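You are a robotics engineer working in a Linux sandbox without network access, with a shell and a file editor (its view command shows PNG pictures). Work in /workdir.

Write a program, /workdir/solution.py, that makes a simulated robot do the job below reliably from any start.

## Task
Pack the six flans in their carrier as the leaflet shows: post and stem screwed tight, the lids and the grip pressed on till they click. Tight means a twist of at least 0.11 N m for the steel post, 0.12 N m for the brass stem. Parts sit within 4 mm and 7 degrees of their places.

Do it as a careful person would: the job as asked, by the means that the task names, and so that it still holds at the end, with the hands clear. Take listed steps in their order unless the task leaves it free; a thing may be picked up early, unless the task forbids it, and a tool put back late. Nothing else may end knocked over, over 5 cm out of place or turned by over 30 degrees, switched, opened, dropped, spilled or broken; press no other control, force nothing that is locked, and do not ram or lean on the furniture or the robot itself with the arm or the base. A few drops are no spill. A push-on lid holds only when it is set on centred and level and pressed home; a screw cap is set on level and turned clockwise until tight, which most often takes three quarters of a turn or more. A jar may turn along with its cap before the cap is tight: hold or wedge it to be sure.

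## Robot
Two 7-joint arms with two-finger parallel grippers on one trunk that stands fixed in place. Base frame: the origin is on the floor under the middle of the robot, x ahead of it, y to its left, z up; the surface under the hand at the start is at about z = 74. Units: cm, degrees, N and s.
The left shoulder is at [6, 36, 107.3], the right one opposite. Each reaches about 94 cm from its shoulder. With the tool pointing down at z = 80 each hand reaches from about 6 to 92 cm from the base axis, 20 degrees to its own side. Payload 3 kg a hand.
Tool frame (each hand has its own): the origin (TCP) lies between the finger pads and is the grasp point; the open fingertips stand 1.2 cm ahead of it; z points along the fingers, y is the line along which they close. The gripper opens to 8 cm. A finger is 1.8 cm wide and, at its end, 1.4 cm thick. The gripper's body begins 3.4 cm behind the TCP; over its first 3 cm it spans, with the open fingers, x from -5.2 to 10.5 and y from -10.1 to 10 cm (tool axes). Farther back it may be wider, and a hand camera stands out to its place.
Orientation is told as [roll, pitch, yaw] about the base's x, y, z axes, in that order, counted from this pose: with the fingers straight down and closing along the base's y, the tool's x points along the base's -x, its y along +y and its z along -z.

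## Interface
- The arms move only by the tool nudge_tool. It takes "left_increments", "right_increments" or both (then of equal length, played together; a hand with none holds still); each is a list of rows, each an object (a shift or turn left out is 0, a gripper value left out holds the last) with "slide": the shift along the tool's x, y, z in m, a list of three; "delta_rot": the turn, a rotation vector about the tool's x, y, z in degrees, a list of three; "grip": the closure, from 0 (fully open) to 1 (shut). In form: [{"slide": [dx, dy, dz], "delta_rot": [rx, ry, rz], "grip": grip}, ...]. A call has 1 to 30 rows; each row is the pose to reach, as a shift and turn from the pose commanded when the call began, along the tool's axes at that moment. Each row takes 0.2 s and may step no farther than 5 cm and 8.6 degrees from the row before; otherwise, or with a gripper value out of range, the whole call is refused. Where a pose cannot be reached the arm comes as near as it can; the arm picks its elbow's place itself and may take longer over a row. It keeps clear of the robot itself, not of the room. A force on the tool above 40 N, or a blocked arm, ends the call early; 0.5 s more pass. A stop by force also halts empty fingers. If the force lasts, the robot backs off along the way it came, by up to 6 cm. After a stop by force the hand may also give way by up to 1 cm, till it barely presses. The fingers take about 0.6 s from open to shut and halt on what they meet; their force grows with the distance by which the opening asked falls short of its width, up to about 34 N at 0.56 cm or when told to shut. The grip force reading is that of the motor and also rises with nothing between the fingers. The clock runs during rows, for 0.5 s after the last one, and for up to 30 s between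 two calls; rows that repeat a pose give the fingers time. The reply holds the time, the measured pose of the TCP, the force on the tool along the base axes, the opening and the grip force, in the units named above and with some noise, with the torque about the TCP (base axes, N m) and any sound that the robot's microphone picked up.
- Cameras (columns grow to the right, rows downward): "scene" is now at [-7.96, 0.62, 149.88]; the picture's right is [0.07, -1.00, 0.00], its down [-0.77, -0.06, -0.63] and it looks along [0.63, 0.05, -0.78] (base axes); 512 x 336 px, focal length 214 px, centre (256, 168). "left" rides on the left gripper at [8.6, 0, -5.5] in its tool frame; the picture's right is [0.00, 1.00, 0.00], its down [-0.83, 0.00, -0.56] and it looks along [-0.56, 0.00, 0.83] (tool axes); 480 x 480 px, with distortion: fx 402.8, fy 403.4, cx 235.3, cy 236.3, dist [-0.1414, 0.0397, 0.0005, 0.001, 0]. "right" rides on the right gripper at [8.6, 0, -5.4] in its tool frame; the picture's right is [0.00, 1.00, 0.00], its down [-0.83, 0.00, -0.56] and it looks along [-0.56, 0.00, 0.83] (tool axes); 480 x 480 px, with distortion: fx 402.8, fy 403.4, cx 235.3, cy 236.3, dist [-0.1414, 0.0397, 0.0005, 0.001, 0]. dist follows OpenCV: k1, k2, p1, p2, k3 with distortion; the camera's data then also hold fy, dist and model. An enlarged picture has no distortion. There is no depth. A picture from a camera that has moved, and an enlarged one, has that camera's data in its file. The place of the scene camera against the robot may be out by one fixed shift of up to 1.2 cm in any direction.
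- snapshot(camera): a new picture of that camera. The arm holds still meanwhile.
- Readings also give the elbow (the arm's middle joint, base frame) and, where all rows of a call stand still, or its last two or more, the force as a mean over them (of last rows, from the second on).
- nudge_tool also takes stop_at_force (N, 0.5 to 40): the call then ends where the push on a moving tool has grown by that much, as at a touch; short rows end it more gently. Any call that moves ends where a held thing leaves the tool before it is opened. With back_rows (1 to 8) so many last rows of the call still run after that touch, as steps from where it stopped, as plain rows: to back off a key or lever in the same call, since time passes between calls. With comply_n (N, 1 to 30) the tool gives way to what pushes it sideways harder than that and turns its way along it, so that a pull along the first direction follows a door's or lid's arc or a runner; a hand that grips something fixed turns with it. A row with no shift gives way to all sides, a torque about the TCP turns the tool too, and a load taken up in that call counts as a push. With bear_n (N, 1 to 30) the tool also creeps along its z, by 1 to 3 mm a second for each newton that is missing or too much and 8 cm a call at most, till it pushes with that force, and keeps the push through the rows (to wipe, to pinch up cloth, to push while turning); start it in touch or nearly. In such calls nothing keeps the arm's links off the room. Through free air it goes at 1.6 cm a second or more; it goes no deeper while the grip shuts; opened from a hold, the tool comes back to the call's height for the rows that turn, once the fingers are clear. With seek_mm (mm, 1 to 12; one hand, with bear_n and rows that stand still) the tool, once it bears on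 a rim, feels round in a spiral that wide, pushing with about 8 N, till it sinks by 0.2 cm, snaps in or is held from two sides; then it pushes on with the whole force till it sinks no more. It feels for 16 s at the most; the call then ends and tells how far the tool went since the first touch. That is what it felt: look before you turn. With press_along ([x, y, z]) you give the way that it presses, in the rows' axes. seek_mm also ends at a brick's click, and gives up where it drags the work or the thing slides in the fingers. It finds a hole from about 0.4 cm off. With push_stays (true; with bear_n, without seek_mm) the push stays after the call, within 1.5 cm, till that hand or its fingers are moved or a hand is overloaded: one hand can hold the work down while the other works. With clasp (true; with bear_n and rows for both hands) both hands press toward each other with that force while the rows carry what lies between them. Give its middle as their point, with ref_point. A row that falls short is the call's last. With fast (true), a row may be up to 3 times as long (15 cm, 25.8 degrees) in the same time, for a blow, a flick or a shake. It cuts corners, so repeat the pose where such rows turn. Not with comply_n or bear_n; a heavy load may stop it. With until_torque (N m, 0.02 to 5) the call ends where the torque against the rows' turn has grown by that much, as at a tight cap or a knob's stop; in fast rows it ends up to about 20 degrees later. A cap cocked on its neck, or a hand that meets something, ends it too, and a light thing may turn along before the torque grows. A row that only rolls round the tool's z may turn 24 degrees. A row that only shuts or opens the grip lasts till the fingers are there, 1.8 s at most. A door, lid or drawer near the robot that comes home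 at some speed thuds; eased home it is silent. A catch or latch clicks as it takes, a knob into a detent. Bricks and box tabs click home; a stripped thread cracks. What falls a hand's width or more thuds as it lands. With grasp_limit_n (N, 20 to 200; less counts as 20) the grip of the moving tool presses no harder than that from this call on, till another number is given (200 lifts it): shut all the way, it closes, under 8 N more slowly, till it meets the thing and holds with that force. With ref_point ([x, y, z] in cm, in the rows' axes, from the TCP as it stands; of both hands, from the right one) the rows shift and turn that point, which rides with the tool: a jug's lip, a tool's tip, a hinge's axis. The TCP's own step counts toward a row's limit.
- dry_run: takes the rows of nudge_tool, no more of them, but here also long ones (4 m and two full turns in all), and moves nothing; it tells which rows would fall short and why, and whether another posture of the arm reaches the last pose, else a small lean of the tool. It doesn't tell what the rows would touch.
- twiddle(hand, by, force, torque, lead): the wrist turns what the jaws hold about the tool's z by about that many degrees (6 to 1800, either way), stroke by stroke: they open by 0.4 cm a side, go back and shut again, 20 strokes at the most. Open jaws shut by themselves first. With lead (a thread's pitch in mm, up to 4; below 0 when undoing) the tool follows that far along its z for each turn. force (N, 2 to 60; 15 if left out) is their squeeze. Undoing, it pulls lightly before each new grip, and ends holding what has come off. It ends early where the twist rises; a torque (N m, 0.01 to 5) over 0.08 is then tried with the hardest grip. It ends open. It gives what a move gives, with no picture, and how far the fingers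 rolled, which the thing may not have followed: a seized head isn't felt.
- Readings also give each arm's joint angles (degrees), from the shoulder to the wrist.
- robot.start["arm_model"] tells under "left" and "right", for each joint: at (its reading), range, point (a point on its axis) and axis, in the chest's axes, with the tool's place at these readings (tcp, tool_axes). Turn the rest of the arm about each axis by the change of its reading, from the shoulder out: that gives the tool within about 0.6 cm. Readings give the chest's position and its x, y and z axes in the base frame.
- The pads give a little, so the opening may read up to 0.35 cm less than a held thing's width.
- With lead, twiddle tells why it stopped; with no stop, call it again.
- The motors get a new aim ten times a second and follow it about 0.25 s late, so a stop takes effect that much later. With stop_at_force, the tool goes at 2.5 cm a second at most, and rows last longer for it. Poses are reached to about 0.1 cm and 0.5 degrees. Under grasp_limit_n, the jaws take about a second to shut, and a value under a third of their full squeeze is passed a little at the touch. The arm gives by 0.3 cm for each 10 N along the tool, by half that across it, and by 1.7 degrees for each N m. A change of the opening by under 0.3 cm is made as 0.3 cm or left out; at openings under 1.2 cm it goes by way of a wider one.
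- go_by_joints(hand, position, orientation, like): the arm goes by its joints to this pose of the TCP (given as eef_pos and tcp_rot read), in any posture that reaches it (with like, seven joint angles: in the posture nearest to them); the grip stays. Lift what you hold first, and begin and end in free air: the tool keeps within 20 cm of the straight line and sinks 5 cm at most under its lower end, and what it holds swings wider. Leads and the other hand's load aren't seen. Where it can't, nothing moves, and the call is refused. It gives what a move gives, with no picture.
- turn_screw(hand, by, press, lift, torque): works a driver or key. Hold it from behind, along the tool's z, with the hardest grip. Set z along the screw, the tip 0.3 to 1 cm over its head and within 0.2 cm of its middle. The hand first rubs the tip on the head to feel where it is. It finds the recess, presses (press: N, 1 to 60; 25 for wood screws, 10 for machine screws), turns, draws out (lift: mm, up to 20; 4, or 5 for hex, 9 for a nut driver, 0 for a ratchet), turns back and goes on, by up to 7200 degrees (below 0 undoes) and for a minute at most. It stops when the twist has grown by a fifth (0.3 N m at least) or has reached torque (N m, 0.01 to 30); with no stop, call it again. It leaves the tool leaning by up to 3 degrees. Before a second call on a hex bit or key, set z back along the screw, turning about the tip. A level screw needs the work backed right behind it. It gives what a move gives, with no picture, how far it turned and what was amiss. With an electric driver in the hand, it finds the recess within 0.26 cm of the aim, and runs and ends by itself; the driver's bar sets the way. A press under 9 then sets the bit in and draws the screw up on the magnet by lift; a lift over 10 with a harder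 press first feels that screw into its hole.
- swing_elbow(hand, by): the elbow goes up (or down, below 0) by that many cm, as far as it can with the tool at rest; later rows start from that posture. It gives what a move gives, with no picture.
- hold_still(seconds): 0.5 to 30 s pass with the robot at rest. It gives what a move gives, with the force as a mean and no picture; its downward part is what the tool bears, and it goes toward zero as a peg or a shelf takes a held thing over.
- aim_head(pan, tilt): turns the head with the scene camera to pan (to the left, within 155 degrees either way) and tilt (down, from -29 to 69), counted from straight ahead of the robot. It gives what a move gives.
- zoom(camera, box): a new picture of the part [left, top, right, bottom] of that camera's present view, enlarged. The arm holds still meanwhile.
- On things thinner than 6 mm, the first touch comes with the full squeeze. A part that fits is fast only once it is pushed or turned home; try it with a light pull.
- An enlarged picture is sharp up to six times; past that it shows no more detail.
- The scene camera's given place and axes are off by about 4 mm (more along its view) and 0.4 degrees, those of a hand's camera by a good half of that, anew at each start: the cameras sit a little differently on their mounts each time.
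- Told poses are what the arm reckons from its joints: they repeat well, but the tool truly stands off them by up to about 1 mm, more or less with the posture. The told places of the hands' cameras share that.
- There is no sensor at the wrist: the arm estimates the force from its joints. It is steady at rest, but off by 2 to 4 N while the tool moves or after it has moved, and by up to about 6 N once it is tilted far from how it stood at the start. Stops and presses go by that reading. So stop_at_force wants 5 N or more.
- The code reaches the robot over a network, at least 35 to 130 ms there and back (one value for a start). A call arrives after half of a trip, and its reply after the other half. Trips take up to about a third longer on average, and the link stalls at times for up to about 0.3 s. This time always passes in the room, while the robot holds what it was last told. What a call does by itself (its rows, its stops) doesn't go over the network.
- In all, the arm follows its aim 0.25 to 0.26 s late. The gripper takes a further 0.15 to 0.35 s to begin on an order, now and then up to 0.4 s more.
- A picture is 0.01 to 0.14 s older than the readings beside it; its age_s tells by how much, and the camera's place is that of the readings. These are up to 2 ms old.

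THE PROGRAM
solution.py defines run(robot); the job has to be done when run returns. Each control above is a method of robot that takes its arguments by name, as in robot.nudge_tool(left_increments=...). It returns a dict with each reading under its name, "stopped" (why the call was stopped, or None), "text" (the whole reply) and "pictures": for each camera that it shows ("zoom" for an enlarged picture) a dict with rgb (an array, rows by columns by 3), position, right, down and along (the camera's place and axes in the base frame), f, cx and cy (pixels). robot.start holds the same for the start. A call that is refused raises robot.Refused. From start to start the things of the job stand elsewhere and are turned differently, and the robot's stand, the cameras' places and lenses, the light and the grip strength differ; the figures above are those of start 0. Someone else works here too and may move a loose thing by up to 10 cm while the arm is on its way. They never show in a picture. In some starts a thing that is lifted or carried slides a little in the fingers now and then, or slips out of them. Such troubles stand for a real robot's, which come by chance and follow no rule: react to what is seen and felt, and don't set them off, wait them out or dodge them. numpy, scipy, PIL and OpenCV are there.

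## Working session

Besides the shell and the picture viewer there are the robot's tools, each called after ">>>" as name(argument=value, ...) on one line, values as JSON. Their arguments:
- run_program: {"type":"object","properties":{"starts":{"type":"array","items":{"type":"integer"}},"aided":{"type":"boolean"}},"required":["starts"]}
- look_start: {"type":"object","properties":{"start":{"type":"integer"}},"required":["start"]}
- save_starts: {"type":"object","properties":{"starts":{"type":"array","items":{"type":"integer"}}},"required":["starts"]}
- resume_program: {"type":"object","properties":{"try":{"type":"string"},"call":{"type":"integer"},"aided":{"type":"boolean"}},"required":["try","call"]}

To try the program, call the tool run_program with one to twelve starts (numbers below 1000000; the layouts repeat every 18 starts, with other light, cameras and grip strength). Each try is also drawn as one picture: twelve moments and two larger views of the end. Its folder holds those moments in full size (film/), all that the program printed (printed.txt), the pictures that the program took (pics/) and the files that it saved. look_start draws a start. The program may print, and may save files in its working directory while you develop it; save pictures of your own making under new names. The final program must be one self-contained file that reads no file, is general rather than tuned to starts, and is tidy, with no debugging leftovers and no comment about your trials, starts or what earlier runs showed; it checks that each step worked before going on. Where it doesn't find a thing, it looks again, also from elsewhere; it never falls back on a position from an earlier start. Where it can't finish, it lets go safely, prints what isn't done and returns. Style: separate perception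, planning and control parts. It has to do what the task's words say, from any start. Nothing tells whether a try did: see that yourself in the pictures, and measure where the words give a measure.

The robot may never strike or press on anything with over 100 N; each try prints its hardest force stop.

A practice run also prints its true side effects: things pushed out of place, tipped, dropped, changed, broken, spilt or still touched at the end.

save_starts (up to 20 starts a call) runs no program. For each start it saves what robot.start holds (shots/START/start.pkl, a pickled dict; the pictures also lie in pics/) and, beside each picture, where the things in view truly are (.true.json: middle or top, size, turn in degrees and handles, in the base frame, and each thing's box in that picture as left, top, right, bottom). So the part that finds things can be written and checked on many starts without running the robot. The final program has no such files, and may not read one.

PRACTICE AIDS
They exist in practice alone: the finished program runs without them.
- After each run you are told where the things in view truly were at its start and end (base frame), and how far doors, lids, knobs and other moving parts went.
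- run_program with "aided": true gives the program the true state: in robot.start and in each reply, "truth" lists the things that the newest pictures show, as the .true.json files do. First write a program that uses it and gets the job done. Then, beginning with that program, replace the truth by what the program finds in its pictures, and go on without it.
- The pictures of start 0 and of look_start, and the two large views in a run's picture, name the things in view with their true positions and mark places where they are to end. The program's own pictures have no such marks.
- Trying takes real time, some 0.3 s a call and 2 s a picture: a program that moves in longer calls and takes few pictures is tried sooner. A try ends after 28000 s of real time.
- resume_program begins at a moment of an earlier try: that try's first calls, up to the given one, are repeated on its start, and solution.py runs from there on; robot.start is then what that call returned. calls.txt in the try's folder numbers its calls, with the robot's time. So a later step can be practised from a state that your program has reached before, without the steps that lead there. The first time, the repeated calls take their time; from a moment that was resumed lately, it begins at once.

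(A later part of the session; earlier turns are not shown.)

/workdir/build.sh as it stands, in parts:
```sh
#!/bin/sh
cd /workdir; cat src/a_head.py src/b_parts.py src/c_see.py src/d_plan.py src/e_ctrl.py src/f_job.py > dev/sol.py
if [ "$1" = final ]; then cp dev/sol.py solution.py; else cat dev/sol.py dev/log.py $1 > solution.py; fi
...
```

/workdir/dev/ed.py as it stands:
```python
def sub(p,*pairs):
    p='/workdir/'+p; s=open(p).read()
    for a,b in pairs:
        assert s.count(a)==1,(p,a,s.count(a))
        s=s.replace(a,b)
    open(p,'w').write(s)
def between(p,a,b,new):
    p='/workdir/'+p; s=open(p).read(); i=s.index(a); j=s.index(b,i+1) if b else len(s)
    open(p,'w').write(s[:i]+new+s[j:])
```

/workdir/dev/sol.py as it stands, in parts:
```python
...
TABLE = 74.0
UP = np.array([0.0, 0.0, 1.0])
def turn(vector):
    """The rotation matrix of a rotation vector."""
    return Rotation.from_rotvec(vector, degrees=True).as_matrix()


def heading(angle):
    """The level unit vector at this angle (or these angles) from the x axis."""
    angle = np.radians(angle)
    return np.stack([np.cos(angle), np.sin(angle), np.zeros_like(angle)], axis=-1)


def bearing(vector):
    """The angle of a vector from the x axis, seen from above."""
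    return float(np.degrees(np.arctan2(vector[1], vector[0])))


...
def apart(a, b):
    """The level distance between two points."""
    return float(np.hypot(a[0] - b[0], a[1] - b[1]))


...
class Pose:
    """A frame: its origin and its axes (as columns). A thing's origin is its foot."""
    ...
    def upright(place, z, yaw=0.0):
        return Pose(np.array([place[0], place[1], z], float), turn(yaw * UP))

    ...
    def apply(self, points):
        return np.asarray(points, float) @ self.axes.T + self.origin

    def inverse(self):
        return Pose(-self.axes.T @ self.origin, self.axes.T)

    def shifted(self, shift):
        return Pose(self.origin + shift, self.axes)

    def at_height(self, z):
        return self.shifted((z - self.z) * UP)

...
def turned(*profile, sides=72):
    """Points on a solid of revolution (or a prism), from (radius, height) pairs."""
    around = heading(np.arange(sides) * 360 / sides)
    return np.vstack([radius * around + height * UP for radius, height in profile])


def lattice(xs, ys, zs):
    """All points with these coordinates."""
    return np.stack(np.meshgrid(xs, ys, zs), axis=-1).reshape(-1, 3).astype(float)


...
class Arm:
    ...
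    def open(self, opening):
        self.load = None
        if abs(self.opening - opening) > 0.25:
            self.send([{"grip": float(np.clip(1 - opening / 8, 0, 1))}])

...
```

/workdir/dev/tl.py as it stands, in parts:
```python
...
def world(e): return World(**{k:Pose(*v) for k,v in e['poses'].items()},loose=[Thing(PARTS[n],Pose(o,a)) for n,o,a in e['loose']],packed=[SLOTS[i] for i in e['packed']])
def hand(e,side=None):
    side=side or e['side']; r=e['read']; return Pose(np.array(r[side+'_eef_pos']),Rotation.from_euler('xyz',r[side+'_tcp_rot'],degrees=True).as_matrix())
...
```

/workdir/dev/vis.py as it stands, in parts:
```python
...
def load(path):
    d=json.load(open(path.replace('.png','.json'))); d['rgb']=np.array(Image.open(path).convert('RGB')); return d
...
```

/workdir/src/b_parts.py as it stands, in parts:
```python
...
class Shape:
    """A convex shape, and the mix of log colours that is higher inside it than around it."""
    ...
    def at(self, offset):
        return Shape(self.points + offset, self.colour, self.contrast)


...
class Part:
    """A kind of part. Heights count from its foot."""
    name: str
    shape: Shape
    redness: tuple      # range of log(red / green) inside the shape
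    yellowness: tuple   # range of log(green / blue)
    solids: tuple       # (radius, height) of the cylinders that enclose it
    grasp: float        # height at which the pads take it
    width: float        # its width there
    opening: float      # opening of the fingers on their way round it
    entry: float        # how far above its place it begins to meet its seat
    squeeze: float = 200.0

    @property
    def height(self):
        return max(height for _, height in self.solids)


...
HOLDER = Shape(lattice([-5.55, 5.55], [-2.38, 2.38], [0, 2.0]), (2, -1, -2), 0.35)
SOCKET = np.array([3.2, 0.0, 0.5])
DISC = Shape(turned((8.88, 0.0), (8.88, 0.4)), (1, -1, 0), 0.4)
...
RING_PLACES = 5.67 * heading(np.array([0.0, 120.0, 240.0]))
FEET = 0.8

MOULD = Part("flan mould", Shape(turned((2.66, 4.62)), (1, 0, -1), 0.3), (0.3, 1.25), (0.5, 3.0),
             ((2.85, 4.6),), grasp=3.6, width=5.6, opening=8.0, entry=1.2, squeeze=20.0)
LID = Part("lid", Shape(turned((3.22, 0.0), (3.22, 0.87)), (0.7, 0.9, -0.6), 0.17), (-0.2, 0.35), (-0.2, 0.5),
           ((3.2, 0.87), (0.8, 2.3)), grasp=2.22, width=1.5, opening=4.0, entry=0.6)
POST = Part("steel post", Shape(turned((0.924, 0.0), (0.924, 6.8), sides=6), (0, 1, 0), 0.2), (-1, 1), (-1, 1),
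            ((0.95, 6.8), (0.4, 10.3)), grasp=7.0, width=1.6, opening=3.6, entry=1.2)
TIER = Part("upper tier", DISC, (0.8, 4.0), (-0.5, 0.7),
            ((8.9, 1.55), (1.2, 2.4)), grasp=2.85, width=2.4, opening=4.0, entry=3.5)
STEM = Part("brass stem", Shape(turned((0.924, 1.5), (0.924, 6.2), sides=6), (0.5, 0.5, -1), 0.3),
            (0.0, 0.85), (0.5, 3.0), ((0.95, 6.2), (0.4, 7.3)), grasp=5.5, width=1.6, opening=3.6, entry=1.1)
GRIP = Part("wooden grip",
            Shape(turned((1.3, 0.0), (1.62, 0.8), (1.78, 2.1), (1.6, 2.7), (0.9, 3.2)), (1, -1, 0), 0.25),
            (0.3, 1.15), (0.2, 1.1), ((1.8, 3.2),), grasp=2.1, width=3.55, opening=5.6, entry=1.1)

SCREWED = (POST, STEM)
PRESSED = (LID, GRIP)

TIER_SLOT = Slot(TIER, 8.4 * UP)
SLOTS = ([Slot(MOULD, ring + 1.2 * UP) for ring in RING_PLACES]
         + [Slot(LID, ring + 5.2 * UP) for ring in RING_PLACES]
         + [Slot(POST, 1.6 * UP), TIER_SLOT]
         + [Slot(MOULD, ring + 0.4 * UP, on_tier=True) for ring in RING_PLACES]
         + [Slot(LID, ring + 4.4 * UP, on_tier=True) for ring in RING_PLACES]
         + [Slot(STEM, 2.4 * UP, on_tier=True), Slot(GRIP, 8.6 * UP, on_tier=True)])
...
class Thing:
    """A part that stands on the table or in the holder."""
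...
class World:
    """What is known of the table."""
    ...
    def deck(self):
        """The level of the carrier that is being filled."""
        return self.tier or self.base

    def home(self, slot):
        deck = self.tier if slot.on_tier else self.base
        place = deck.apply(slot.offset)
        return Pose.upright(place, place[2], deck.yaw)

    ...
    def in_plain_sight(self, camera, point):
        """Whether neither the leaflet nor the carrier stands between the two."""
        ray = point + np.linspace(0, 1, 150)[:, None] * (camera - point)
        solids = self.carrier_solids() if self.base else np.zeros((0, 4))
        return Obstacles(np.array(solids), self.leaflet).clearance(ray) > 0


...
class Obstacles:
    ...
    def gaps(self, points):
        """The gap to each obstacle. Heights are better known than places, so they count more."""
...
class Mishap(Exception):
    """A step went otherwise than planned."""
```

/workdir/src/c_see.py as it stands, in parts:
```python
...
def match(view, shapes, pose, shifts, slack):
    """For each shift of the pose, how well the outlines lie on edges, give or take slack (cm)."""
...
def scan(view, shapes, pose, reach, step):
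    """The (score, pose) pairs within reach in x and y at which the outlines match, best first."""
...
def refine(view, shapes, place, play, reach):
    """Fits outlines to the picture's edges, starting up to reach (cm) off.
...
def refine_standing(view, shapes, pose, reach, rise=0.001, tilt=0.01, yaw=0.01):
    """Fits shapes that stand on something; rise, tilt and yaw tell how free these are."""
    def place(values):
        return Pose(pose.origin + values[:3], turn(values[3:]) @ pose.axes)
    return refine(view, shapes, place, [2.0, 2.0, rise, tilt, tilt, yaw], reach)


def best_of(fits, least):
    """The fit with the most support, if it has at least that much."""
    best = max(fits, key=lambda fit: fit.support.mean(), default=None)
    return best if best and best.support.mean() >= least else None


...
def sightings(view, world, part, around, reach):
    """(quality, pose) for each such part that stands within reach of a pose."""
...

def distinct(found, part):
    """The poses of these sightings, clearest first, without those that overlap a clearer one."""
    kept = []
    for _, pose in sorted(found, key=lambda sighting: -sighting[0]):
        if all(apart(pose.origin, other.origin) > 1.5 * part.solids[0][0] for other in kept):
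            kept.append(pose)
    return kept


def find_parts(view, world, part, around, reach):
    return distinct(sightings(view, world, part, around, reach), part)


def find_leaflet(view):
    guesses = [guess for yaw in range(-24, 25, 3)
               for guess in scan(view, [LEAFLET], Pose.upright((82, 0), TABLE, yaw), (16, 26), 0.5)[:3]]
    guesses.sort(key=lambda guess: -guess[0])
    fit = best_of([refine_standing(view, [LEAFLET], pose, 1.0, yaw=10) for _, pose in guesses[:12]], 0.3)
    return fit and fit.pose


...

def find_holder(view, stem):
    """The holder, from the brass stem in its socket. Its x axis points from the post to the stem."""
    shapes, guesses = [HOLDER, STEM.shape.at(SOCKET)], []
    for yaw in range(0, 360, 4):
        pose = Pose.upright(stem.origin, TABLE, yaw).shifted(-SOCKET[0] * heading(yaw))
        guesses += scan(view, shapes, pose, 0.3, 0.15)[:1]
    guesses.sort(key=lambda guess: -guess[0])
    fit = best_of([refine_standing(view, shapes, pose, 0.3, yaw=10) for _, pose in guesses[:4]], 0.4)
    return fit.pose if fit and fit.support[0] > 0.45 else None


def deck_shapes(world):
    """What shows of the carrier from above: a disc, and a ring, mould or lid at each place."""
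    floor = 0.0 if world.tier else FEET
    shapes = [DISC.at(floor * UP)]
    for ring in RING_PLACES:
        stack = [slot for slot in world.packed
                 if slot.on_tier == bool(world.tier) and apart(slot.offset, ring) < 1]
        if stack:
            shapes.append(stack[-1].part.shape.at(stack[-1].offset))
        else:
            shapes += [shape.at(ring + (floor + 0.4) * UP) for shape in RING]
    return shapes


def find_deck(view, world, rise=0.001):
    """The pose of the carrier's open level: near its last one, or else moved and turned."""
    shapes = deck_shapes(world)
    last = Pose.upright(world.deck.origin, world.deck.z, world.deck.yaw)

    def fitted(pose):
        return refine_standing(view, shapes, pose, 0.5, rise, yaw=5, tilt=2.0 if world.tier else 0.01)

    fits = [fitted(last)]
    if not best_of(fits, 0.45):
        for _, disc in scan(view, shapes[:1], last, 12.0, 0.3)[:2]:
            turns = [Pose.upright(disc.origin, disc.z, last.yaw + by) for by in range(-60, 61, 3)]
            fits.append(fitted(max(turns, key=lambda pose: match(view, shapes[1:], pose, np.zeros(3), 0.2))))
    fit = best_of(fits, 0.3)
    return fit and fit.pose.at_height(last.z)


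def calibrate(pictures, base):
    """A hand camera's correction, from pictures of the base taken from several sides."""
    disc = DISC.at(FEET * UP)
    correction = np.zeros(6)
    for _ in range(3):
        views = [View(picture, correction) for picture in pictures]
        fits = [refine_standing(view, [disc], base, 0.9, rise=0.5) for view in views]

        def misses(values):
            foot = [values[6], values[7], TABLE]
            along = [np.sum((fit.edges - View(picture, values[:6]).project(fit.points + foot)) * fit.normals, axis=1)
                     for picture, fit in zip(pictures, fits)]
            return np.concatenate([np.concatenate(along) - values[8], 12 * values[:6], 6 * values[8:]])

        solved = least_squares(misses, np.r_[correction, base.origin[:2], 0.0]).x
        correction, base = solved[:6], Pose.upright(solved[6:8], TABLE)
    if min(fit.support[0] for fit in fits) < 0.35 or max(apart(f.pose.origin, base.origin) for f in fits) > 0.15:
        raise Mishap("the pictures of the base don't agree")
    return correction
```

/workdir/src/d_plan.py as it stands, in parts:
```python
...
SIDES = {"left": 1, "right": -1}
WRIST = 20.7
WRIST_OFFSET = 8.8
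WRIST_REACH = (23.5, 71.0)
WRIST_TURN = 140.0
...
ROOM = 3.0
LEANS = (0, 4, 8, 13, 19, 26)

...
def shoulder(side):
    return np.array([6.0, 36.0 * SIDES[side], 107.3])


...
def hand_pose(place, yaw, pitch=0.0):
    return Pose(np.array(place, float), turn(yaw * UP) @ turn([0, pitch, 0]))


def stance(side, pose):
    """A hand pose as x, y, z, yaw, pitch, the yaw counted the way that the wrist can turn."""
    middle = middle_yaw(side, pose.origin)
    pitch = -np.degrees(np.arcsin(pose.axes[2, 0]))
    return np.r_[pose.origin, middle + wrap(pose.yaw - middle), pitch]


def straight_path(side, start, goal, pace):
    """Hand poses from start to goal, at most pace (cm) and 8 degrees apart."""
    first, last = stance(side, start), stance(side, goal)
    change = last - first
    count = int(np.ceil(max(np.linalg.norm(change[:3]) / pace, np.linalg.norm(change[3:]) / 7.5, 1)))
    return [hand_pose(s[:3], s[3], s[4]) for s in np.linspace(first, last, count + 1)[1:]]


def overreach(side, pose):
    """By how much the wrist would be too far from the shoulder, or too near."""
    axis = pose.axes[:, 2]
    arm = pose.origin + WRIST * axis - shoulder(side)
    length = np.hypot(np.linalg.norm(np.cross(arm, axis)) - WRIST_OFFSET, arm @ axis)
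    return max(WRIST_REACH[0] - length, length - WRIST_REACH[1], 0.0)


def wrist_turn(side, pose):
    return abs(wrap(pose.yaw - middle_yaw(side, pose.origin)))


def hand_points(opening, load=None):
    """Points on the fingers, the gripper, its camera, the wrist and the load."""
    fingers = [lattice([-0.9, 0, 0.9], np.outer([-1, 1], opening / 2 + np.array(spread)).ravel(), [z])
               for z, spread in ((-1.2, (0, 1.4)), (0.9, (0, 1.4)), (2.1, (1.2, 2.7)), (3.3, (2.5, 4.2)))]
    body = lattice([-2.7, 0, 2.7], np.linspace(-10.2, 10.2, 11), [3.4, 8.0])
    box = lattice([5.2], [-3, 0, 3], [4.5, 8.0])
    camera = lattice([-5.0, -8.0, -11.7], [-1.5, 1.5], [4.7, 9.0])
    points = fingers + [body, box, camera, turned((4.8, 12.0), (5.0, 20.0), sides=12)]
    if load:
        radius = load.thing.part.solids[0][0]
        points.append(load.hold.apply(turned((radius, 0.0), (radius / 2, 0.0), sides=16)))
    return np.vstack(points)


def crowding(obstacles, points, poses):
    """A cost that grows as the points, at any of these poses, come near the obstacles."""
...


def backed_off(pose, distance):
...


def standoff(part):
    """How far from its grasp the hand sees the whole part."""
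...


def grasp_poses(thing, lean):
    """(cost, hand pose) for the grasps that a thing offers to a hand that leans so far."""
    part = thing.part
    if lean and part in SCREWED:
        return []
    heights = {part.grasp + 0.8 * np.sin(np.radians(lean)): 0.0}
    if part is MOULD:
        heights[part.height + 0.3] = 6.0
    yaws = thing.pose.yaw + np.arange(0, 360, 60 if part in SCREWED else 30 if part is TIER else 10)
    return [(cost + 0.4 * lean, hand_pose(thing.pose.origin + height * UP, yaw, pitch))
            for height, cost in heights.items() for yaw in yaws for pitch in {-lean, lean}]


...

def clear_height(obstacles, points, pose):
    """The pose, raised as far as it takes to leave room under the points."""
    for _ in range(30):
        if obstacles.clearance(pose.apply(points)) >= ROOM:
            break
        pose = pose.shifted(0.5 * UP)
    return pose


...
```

```bash
cd /workdir && cp -r src src_v1 && cat > /tmp/e.py <<'E'
exec(open('dev/ed.py').read())
# ---- parts
sub('src/b_parts.py',
('''    squeeze: float = 200.0

    @property
    def height(self):
''','''    gap: float          # how far above its place it may rest before it is pressed or screwed home
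    symmetry: int = 10  # step between the turns that are as good as each other
    squeeze: float = 200.0

    @property
    def radius(self):
        return self.solids[0][0]

    @property
    def height(self):
'''),
('''    def home(self, slot):
''','''    def things(self, part):
        return [thing for thing in self.loose if thing.part is part]

    def missing(self, part):
        """How many such parts are neither packed nor found."""
        return sum(slot.part is part and slot not in self.packed for slot in SLOTS) - len(self.things(part))

    def set_deck(self, deck):
        if self.tier:
            self.tier, self.base = deck, Pose.upright(deck.origin, TABLE, self.base.yaw)
        else:
            self.base = deck

    def set_holder(self, holder):
        """Notes the holder, with the post and the stem in its sockets unless they are packed."""
        self.holder = holder
        for part, socket in ((STEM, SOCKET), (POST, SOCKET * [-1, 1, 1])):
            if self.missing(part):
                self.loose.append(Thing(part, holder))
            for thing in self.things(part):
                thing.pose = holder @ Pose(socket)

    def home(self, slot):
'''))
between('src/b_parts.py','MOULD = Part(','SCREWED =','''MOULD = Part("flan mould", Shape(turned((2.66, 4.62)), (1, 0, -1), 0.3),
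             redness=(0.3, 1.25), yellowness=(0.5, 3.0), solids=((2.85, 4.6),),
             grasp=3.6, width=5.6, opening=8.0, entry=1.2, gap=0.5, squeeze=20.0)
LID = Part("lid", Shape(turned((3.22, 0.0), (3.22, 0.87)), (0.7, 0.9, -0.6), 0.17),
           redness=(-0.2, 0.35), yellowness=(-0.2, 0.5), solids=((3.2, 0.87), (0.8, 2.3)),
           grasp=2.22, width=1.5, opening=4.0, entry=0.6, gap=0.42)
POST = Part("steel post", Shape(turned((0.924, 0.0), (0.924, 6.8), sides=6), (0, 1, 0), 0.2),
            redness=(-1.0, 1.0), yellowness=(-1.0, 1.0), solids=((0.95, 6.8), (0.4, 10.3)),
            grasp=7.0, width=1.6, opening=3.6, entry=1.2, gap=0.85, symmetry=60)
TIER = Part("upper tier", DISC,
            redness=(0.8, 4.0), yellowness=(-0.5, 0.7), solids=((8.9, 1.55), (1.2, 2.4)),
            grasp=2.85, width=2.3, opening=4.0, entry=3.5, gap=0.4, symmetry=120)
STEM = Part("brass stem", Shape(turned((0.924, 1.5), (0.924, 6.2), sides=6), (0.5, 0.5, -1), 0.3),
            redness=(0.0, 0.85), yellowness=(0.5, 3.0), solids=((0.95, 6.2), (0.4, 7.3)),
            grasp=5.5, width=1.6, opening=3.6, entry=1.1, gap=0.8, symmetry=60)
GRIP = Part("wooden grip",
            Shape(turned((1.3, 0.0), (1.62, 0.8), (1.78, 2.1), (1.6, 2.7), (0.9, 3.2)), (1, -1, 0), 0.25),
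            redness=(0.3, 1.15), yellowness=(0.2, 1.1), solids=((1.8, 3.2),),
            grasp=2.1, width=3.55, opening=5.6, entry=1.1, gap=0.7)

PARTS = (TIER, MOULD, LID, GRIP, STEM, POST)
''')
# ---- perception
between('src/c_see.py','def distinct(','def find_leaflet','''def distinct(found, part):
    """The poses of these sightings, clearest first, without those that overlap a clearer one."""
    kept = []
    for _, pose in sorted(found, key=lambda sighting: -sighting[0]):
        if all(apart(pose.origin, other.origin) > 1.5 * part.radius for other in kept):
            kept.append(pose)
    return kept


def find_parts(view, world, part, around, reach):
    return distinct(sightings(view, world, part, around, reach), part)


''')
between('src/c_see.py','def find_holder(','def deck_shapes','''def find_holder(view, world, around, reach):
    """The holder, from the brass stem in its socket. Its x axis points from the post to the stem."""
    shapes = [HOLDER, STEM.shape.at(SOCKET)]
    for stem in find_parts(view, world, STEM, around.at_height(TABLE + SOCKET[2]), reach):
        guesses = []
        for yaw in range(0, 360, 4):
            pose = Pose.upright(stem.origin, TABLE, yaw).shifted(-SOCKET[0] * heading(yaw))
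            guesses += scan(view, shapes, pose, 0.3, 0.15)[:1]
        guesses.sort(key=lambda guess: -guess[0])
        fit = best_of([refine_standing(view, shapes, pose, 0.3, yaw=10) for _, pose in guesses[:4]], 0.4)
        if fit and fit.support[0] > 0.45 and has_room(world, STEM, stem):
            return fit.pose
    return None


def has_room(world, part, pose):
    """Whether a part can stand there, beside the things that are known to lie on the table."""
    return all(apart(pose.origin, thing.pose.origin) > part.radius + thing.part.radius - 0.5
               for thing in world.loose if thing.part not in SCREWED)


def find_missing(world, looks):
    """Adds to the world what it lacks, from looks given as (view, middle, reach)."""
    for part in (TIER, MOULD, LID, GRIP):
        found = [sighting for view, around, reach in looks if world.missing(part)
                 for sighting in sightings(view, world, part, around, reach)]
        for pose in distinct(found, part):
            if world.missing(part) and has_room(world, part, pose):
                world.loose.append(Thing(part, pose))
    for view, around, reach in looks:
        holder = world.missing(STEM) and find_holder(view, world, around, reach)
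        if holder:
            world.set_holder(holder)


''')
between('src/c_see.py','def calibrate(','    correction = np.zeros(6)','''def find_again(view, world, thing):
    """A loose thing's pose, from a hand camera's picture of the place where it was."""
    if thing.part in SCREWED:
        holder = find_holder(view, world, world.holder @ Pose(SOCKET), 4.0)
        return holder and holder @ world.holder.inverse() @ thing.pose
    for pose in find_parts(view, world, thing.part, thing.pose, 4.0):
        return find_deck(view, World(tier=pose), tilt=0.01) if thing.part is TIER else pose
    return None


def find_between_fingers(view, hand, part, pose, slides=(0.0,)):
    """The pose of a part that is expected there, or lower by one of these slides.

    Only a round rim tells its distance well enough to be placed across the fingers, too.
    """
    shapes = deck_shapes(World(tier=pose)) if part is TIER else [part.shape]
    shifts = -np.outer(slides, UP)
    scores = match(view, shapes, pose, shifts, 0.15) * (1 - 0.05 * np.abs(slides))
    hold = hand.inverse() @ pose.shifted(shifts[np.argmax(scores)])

    def place(values):
        return hand @ Pose(values[:3], turn([0, values[3], values[4]])) @ hold

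    across, pitch = (0.2, 1.0) if part in (MOULD, LID) else (0.001, 0.01)
    fit = refine(view, shapes, place, [across, 0.1, 0.3, pitch, 5 if part is TIER else 0.01], 0.35)
    return fit.pose if fit.support.max() > 0.4 else None


def find_bare_base(view, around):
    """The empty base, in a picture of a camera that isn't calibrated yet."""
    disc = [DISC.at(FEET * UP)]
    fit = best_of([refine_standing(view, disc, pose, 0.9, rise=0.5)
                   for _, pose in scan(view, disc, around, 12.0, 0.5)[:3]], 0.3)
    return fit and fit.pose.at_height(TABLE)


def calibrate(pictures, base):
    """A hand camera's correction, from pictures of the base taken from several sides."""
    disc = DISC.at(FEET * UP)
''')
between('src/c_see.py','def find_deck(','def find_again','''def find_deck(view, world, tilt):
    """The pose of the carrier's open level, which may have moved and turned, and may tilt so much."""
    shapes = deck_shapes(world)
    last = Pose.upright(world.deck.origin, world.deck.z, world.deck.yaw)
    guesses = [last]
    for _, pose in scan(view, shapes[:1], last, 12.0, 0.4)[:2]:
        disc = refine_standing(view, shapes[:1], pose, 0.5).pose
        turns = [Pose.upright(disc.origin, disc.z, last.yaw + by) for by in range(-60, 61, 3)]
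        guesses.append(max(turns, key=lambda guess: match(view, shapes[1:], guess, np.zeros(3), 0.2)))
    fit = best_of([refine_standing(view, shapes, guess, 0.5, tilt=tilt, yaw=5) for guess in guesses], 0.3)
    return fit and fit.pose.at_height(last.z)


''')
# ---- planning
sub('src/d_plan.py',
("LEANS = (0, 4, 8, 13, 19, 26)","PITCHES = (0, -4, 4, -8, 8, -13, 13, -19, 19, -26, 26)"),
("        radius = load.thing.part.solids[0][0]\n","        radius = load.thing.part.radius\n"),
('''def hand_points(''','''def strain(side, pose):
    """Zero where the arm can take this pose; otherwise it grows with the shortfall."""
    return overreach(side, pose) + max(0.0, wrist_turn(side, pose) - WRIST_TURN)


def drawn_in(side, pose):
    """The pose, moved toward the shoulder as far as it takes to reach it."""
    inward = heading(bearing(shoulder(side) - pose.origin))
    return min((pose.shifted(by * inward) for by in range(12)), key=lambda near: overreach(side, near))


def hand_points('''))
between('src/d_plan.py','def grasp_poses(','def clear_height','''def grasp_poses(thing, pitch):
    """(cost, hand pose) for the grasps that a thing offers to a hand with this pitch."""
    part = thing.part
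    heights = {part.grasp + 0.8 * np.sin(np.radians(abs(pitch))): 0.0}
    if part is MOULD:
        heights[part.height + 0.3] = 6.0
    yaws = HUB_FLATS if part is TIER else np.arange(0, 360, part.symmetry)
    return [(cost, hand_pose(thing.pose.origin + height * UP, thing.pose.yaw + yaw, pitch))
            for height, cost in heights.items() for yaw in yaws]


def best_grasp(world, thing, side, home=None):
    """The cost and the pose of that hand's best way to take a thing that is to go home."""
    part = thing.part
    obstacles, points = world.obstacles(without=thing), hand_points(part.opening)
    across = max(0.0, -SIDES[side] * thing.pose.origin[1])
    best = (np.inf, None)
    for pitch in PITCHES[:1] if part in SCREWED else PITCHES:
        effort = 0.4 * abs(pitch) + 0.2 * across
        if across > 32 or best[0] < effort + 1:
            break
        if home and all(strain(side, pose) for _, pose in grasp_poses(Thing(part, home), pitch)):
            continue
        for cost, pose in grasp_poses(thing, pitch):
            cost += effort + (wrist_turn(side, pose) / 100) ** 2
            way = [backed_off(pose, share * standoff(part)) for share in (0.0, 0.5, 1.0)]
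            if cost < best[0] and not any(strain(side, step) for step in way):
                cost += crowding(obstacles, points, way)
                if cost < best[0]:
                    best = (cost, pose)
    return best


def choose_grasp(world, things, home, busy_side):
    """Which of these things to take, with which hand and in which pose.

    Easy ones go first, and so do those that the growing carrier would shut in.
    """
    options = []
    for thing in things:
        urgency = max(0.0, 22 - apart(thing.pose.origin, world.base.origin))
        for side in SIDES:
            cost, pose = best_grasp(world, thing, side, home)
            options.append((cost + 2 * (side != busy_side) - urgency, thing, side, pose))
    cost, *choice = min(options, key=lambda option: option[0])
    if cost > 200:
        raise Mishap(f"no hand can get at the {things[0].part.name}")
    return choice


def will_be_shut_in(world, thing, packed):
    """Whether a thing gets much harder to take once these slots are filled."""
    later = replace(world, packed=packed, tier=world.base.shifted(TIER_SLOT.offset))
    now, then = (min(best_grasp(state, thing, side)[0] for side in SIDES) for state in (world, later))
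    return then > now + 6


def free_spot(world, side, near):
    """A place on the table with room around it, easy to reach and not far from here."""
    obstacles = world.obstacles()

    def cost(place):
        room = obstacles.gaps(place[None] - 10 * UP)[:-1].min()
        shortfall = overreach(side, Pose(place + 3 * UP)) + overreach(side, Pose(place + [6, 0, 12]))
        return (6 * max(0.0, 8 - room) + 4 * max(0.0, 23 - apart(place, world.base.origin))
                + 50 * shortfall + apart(place, near))

    return Pose(min(lattice(np.arange(36, 69, 2), SIDES[side] * np.arange(-10, 51, 2), [TABLE]), key=cost))


def choose_placing(world, side, hand, load, home, opening):
    """The yaw, counted from that of home, at which the load is best set down there."""
    obstacles, points = world.obstacles(), hand_points(opening)

    def cost(yaw):
        pose = placing_pose(side, load, home, yaw)
        swing = abs(stance(side, pose)[3] - stance(side, hand)[3])
        return crowding(obstacles, points, [pose]) + 100 * strain(side, pose) + swing / 90

    return min(range(0, 360, load.thing.part.symmetry), key=cost)


def placing_pose(side, load, home, yaw):
    pose = home @ Pose(np.zeros(3), turn(yaw * UP)) @ load.hold.inverse()
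    return moved_to(side, pose, pose.origin)


def choose_viewpoint(world, place):
    """The hand and the pose from which its camera overlooks a place on the table."""
    obstacles, points = world.obstacles(), hand_points(8.0)

    def cost(option):
        side, pose = option
        hidden = not world.in_plain_sight(pose.apply(CAMERA), place + UP)
        return (crowding(obstacles, points, [pose]) + 100 * strain(side, pose) + 20 * hidden
                + apart(pose.origin, place) + wrist_turn(side, pose) / 50 - 0.3 * SIDES[side] * place[1])

    return min(((side, drawn_in(side, hand_pose(place - 6 * heading(yaw) + 27 * UP, yaw)))
                for side in SIDES for yaw in range(0, 360, 20)), key=cost)


''')
sub('src/d_plan.py',
('''def straight_path(''','''def moved_to(side, pose, place):
    """The hand at another place, with the same yaw and pitch."""
    return hand_pose(place, *stance(side, pose)[3:])


def straight_path('''),
("WRIST = 20.7\n","CAMERA = np.array([-8.6, 0.0, 5.5])\nWRIST = 20.7\n"))
sub('src/b_parts.py',("FEET = 0.8\n","HUB_FLATS = 22.5 + 45 * np.arange(8)\nFEET = 0.8\n"))
E
python /tmp/e.py; grep -h 'heard' runs/013_*/trace.txt | sed 's/.*heard/heard/' | cut -c1-14 | sort | uniq -c; grep -h -A8 'wooden grip gap' runs/013_start2[24]/trace.txt | cut -c1-220;  grep -h twiddle runs/013_*/trace.txt | sed 's/{.*}//' | cut -c1-190 | head -32
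```

```text
     48 heard: snap HE
      1 heard: thud | 
## wooden grip gap 0.81
410 t780.7 n {'bear_n': 12, 'comply_n': 2} L 6 p[63.31, -4.8, 93.17] r[0.0, 0.1, -80.4] F[1.0, 1.2, 11.7] w3.5 HELD grip [-0.   -0.01 -0.47] tilt0
411 t782.5 n {'bear_n': 17, 'comply_n': 2} L 6 p[63.36, -4.76, 93.06] r[0.0, 0.1, -80.5] F[0.1, 3.1, 16.8] w3.5 | heard: snap HELD grip [ 0.05  0.03 -0.46] tilt0
##  clicked True -0.01
412 t784.6 n  L 1g p[63.35, -4.76, 93.06] r[0.0, 0.1, -80.5] F[0.3, 1.2, 0.6] w4.88
413 t785.7 n  L 2 p[63.25, -4.62, 95.79] r[0.0, 0.1, -80.5] F[-0.1, 1.0, -0.5] w4.88
414 t786.5 n  L 1 p[63.41, -4.76, 96.74] r[0.0, 0.1, -80.5] F[-0.2, -0.9, -0.2] w4.88
415 t787.4 n  L 1 p[63.36, -4.81, 99.38] r[0.0, 0.1, -80.5] F[0.1, 0.6, -1.2] w4.88
416 t787.4 snapshot {'camera': 'left'}
--
## wooden grip gap 0.18
391 t726.7 n {'bear_n': 12, 'comply_n': 2} R 6 p[60.07, -10.05, 93.29] r[-0.1, -0.5, -20.4] F[-1.2, 0.8, 12.6] w3.48 HELD grip [-0.09  0.02 -0.59] tilt2
392 t728.5 n {'bear_n': 17, 'comply_n': 2} R 6 p[60.02, -10.03, 93.18] r[0.0, -0.5, -20.4] F[-2.9, -0.9, 15.2] w3.48 | heard: snap HELD grip [-0.03  0.02 -0.58] tilt0
##  clicked True 0.02
393 t729.9 n  R 1g p[60.0, -10.03, 93.17] r[0.0, -0.5, -20.5] F[-1.5, -1.9, 1.7] w4.88
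394 t730.9 n  R 2 p[60.02, -10.1, 96.02] r[-0.2, -0.2, -20.1] F[0.1, -1.5, 1.5] w4.88
395 t731.6 n  R 1 p[60.01, -10.03, 96.64] r[0.0, -0.7, -20.7] F[-0.5, -1.4, 0.8] w4.88
396 t732.4 n  R 1 p[59.99, -10.05, 99.41] r[0.0, -0.7, -20.6] F[0.2, -0.1, 2.2] w4.88
397 t732.4 snapshot {'camera': 'right'}
188 t315.5 twiddle  R  p[63.4, -4.71, 83.14] r[-0.2, -0.3, -99.3] F[0.8, -0.7, 0.4] w2.6 | fingers rolled: 1090.0 | strokes: 7
189 t358.8 twiddle  R  p[63.4, -4.77, 83.21] r[-0.2, 0.4, 26.8] F[0.1, -0.8, 0.2] w2.6 | fingers rolled: 312.0 | strokes: 5 | stopped: the twist at the wrist rose to the torque asked for
388 t703.7 twiddle  R  p[63.39, -4.74, 90.66] r[0.1, 0.2, -99.4] F[-0.7, -0.6, -0.3] w2.74 | fingers rolled: 1040.0 | strokes: 7
389 t748.6 twiddle  R  p[63.38, -4.86, 90.62] r[0.0, -0.6, 83.4] F[-0.2, -0.8, 0.1] w2.62 | fingers rolled: 414.0 | strokes: 5 | stopped: the twist at the wrist rose to the torque asked for
180 t291.9 twiddle  R  p[59.98, -10.03, 82.85] r[0.3, 0.0, -109.7] F[0.2, -0.3, 1.4] w2.63 | fingers rolled: 1040.0 | strokes: 7
181 t335.9 twiddle  R  p[59.96, -9.96, 82.74] r[-0.3, -0.4, 89.8] F[-0.3, -0.5, -0.1] w2.63 | fingers rolled: 388.0 | strokes: 5 | stopped: the twist at the wrist rose to the torque asked fo
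372 t658.4 twiddle  R  p[59.96, -10.0, 90.53] r[-0.3, 0.3, -111.8] F[0.1, 0.3, 1.5] w2.66 | fingers rolled: 1050.0 | strokes: 7
373 t703.3 twiddle  R  p[59.93, -10.04, 90.33] r[0.0, -0.6, 79.3] F[-0.9, -1.2, 1.2] w2.66 | fingers rolled: 389.0 | strokes: 5 | stopped: the twist at the wrist rose to the torque asked for
178 t296.8 twiddle  R  p[60.78, 0.83, 82.76] r[0.1, -0.5, -90.0] F[2.8, -0.3, -0.5] w2.61 | fingers rolled: 1020.0 | strokes: 7
179 t342.4 twiddle  R  p[60.8, 0.82, 82.69] r[0.0, 0.6, 86.0] F[0.8, 0.5, -0.7] w2.67 | fingers rolled: 414.0 | strokes: 5 | stopped: the twist at the wrist rose to the torque asked for
362 t644.8 twiddle  R  p[60.79, 0.75, 90.61] r[0.0, 0.3, -90.7] F[2.7, 0.2, -1.5] w2.64 | fingers rolled: 1030.0 | strokes: 7
363 t690.0 twiddle  R  p[60.77, 0.77, 90.55] r[-0.1, -0.6, 88.9] F[1.0, -1.2, 1.2] w2.64 | fingers rolled: 414.0 | strokes: 5 | stopped: the twist at the wrist rose to the torque asked for
183 t301.4 twiddle  R  p[66.48, 10.61, 82.73] r[-0.1, 0.7, -65.3] F[-0.3, -1.2, 0.1] w2.62 | fingers rolled: 1020.0 | strokes: 7
184 t345.7 twiddle  R  p[66.46, 10.67, 82.51] r[0.0, -0.1, 110.6] F[-1.2, 0.2, -0.3] w2.69 | fingers rolled: 399.0 | strokes: 5 | stopped: the twist at the wrist rose to the torque asked for
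382 t685.6 twiddle  R  p[66.24, 10.67, 90.47] r[1.0, -0.2, -66.9] F[-0.2, 0.1, 0.8] w2.66 | fingers rolled: 1030.0 | strokes: 7
383 t730.3 twiddle  R  p[66.23, 10.73, 90.36] r[0.0, -0.1, 106.3] F[1.7, -0.2, -0.3] w2.66 | fingers rolled: 415.0 | strokes: 5 | stopped: the twist at the wrist rose to the torque asked for
182 t333.6 twiddle  R  p[44.09, 8.9, 82.91] r[-0.1, 0.6, -83.6] F[-0.7, 1.2, 0.4] w2.63 | fingers rolled: 1010.0 | strokes: 7
183 t378.4 twiddle  R  p[44.08, 8.89, 82.71] r[0.4, -0.2, 85.3] F[-0.4, 0.4, 1.3] w2.63 | fingers rolled: 415.0 | strokes: 5 | stopped: the twist at the wrist rose to the torque asked for
386 t734.5 twiddle  R  p[44.06, 8.9, 90.56] r[-0.2, -0.6, -46.4] F[-1.7, 0.6, 0.5] w2.66 | fingers rolled: 980.0 | strokes: 6
387 t779.7 twiddle  R  p[44.03, 8.97, 90.37] r[0.0, 0.1, 75.8] F[-0.9, -0.5, 1.2] w2.66 | fingers rolled: 466.0 | strokes: 5 | stopped: the twist at the wrist rose to the torque asked for
179 t305.1 twiddle  R  p[64.99, -5.06, 82.87] r[0.0, 0.6, -101.5] F[-1.0, -0.3, -0.6] w2.62 | fingers rolled: 1090.0 | strokes: 7
180 t340.3 twiddle  R  p[64.99, -5.06, 82.78] r[0.3, -0.2, -34.1] F[-0.6, 0.0, -2.0] w2.65 | fingers rolled: 312.0 | strokes: 4 | stopped: the twist at the wrist rose to the torque asked for
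362 t657.9 twiddle  R  p[64.99, -5.07, 90.69] r[-0.3, -0.4, -102.8] F[-1.6, 1.5, 0.2] w2.74 | fingers rolled: 1040.0 | strokes: 7
363 t702.2 twiddle  R  p[65.0, -5.06, 90.55] r[0.1, 0.6, 80.6] F[-0.5, -0.3, 0.1] w2.62 | fingers rolled: 415.0 | strokes: 5 | stopped: the twist at the wrist rose to the torque asked for
186 t343.7 twiddle  R  p[59.92, 5.31, 82.89] r[0.1, 0.5, -90.1] F[-1.0, 0.5, 1.0] w2.63 | fingers rolled: 1020.0 | strokes: 7
187 t389.6 twiddle  R  p[59.88, 5.39, 82.76] r[0.1, -0.2, 87.7] F[-0.4, 0.9, 1.0] w2.66 | fingers rolled: 414.0 | strokes: 5 | stopped: the twist at the wrist rose to the torque asked for
367 t696.3 twiddle  R  p[59.85, 5.37, 90.88] r[-0.5, -0.2, -89.8] F[-0.6, 0.7, 0.6] w2.74 | fingers rolled: 1030.0 | strokes: 7
368 t751.5 twiddle  R  p[59.85, 5.33, 90.73] r[0.1, 1.0, 73.7] F[0.0, 0.1, 1.0] w2.63 | fingers rolled: 544.0 | strokes: 6 | stopped: the twist at the wrist rose to the torque asked for
```

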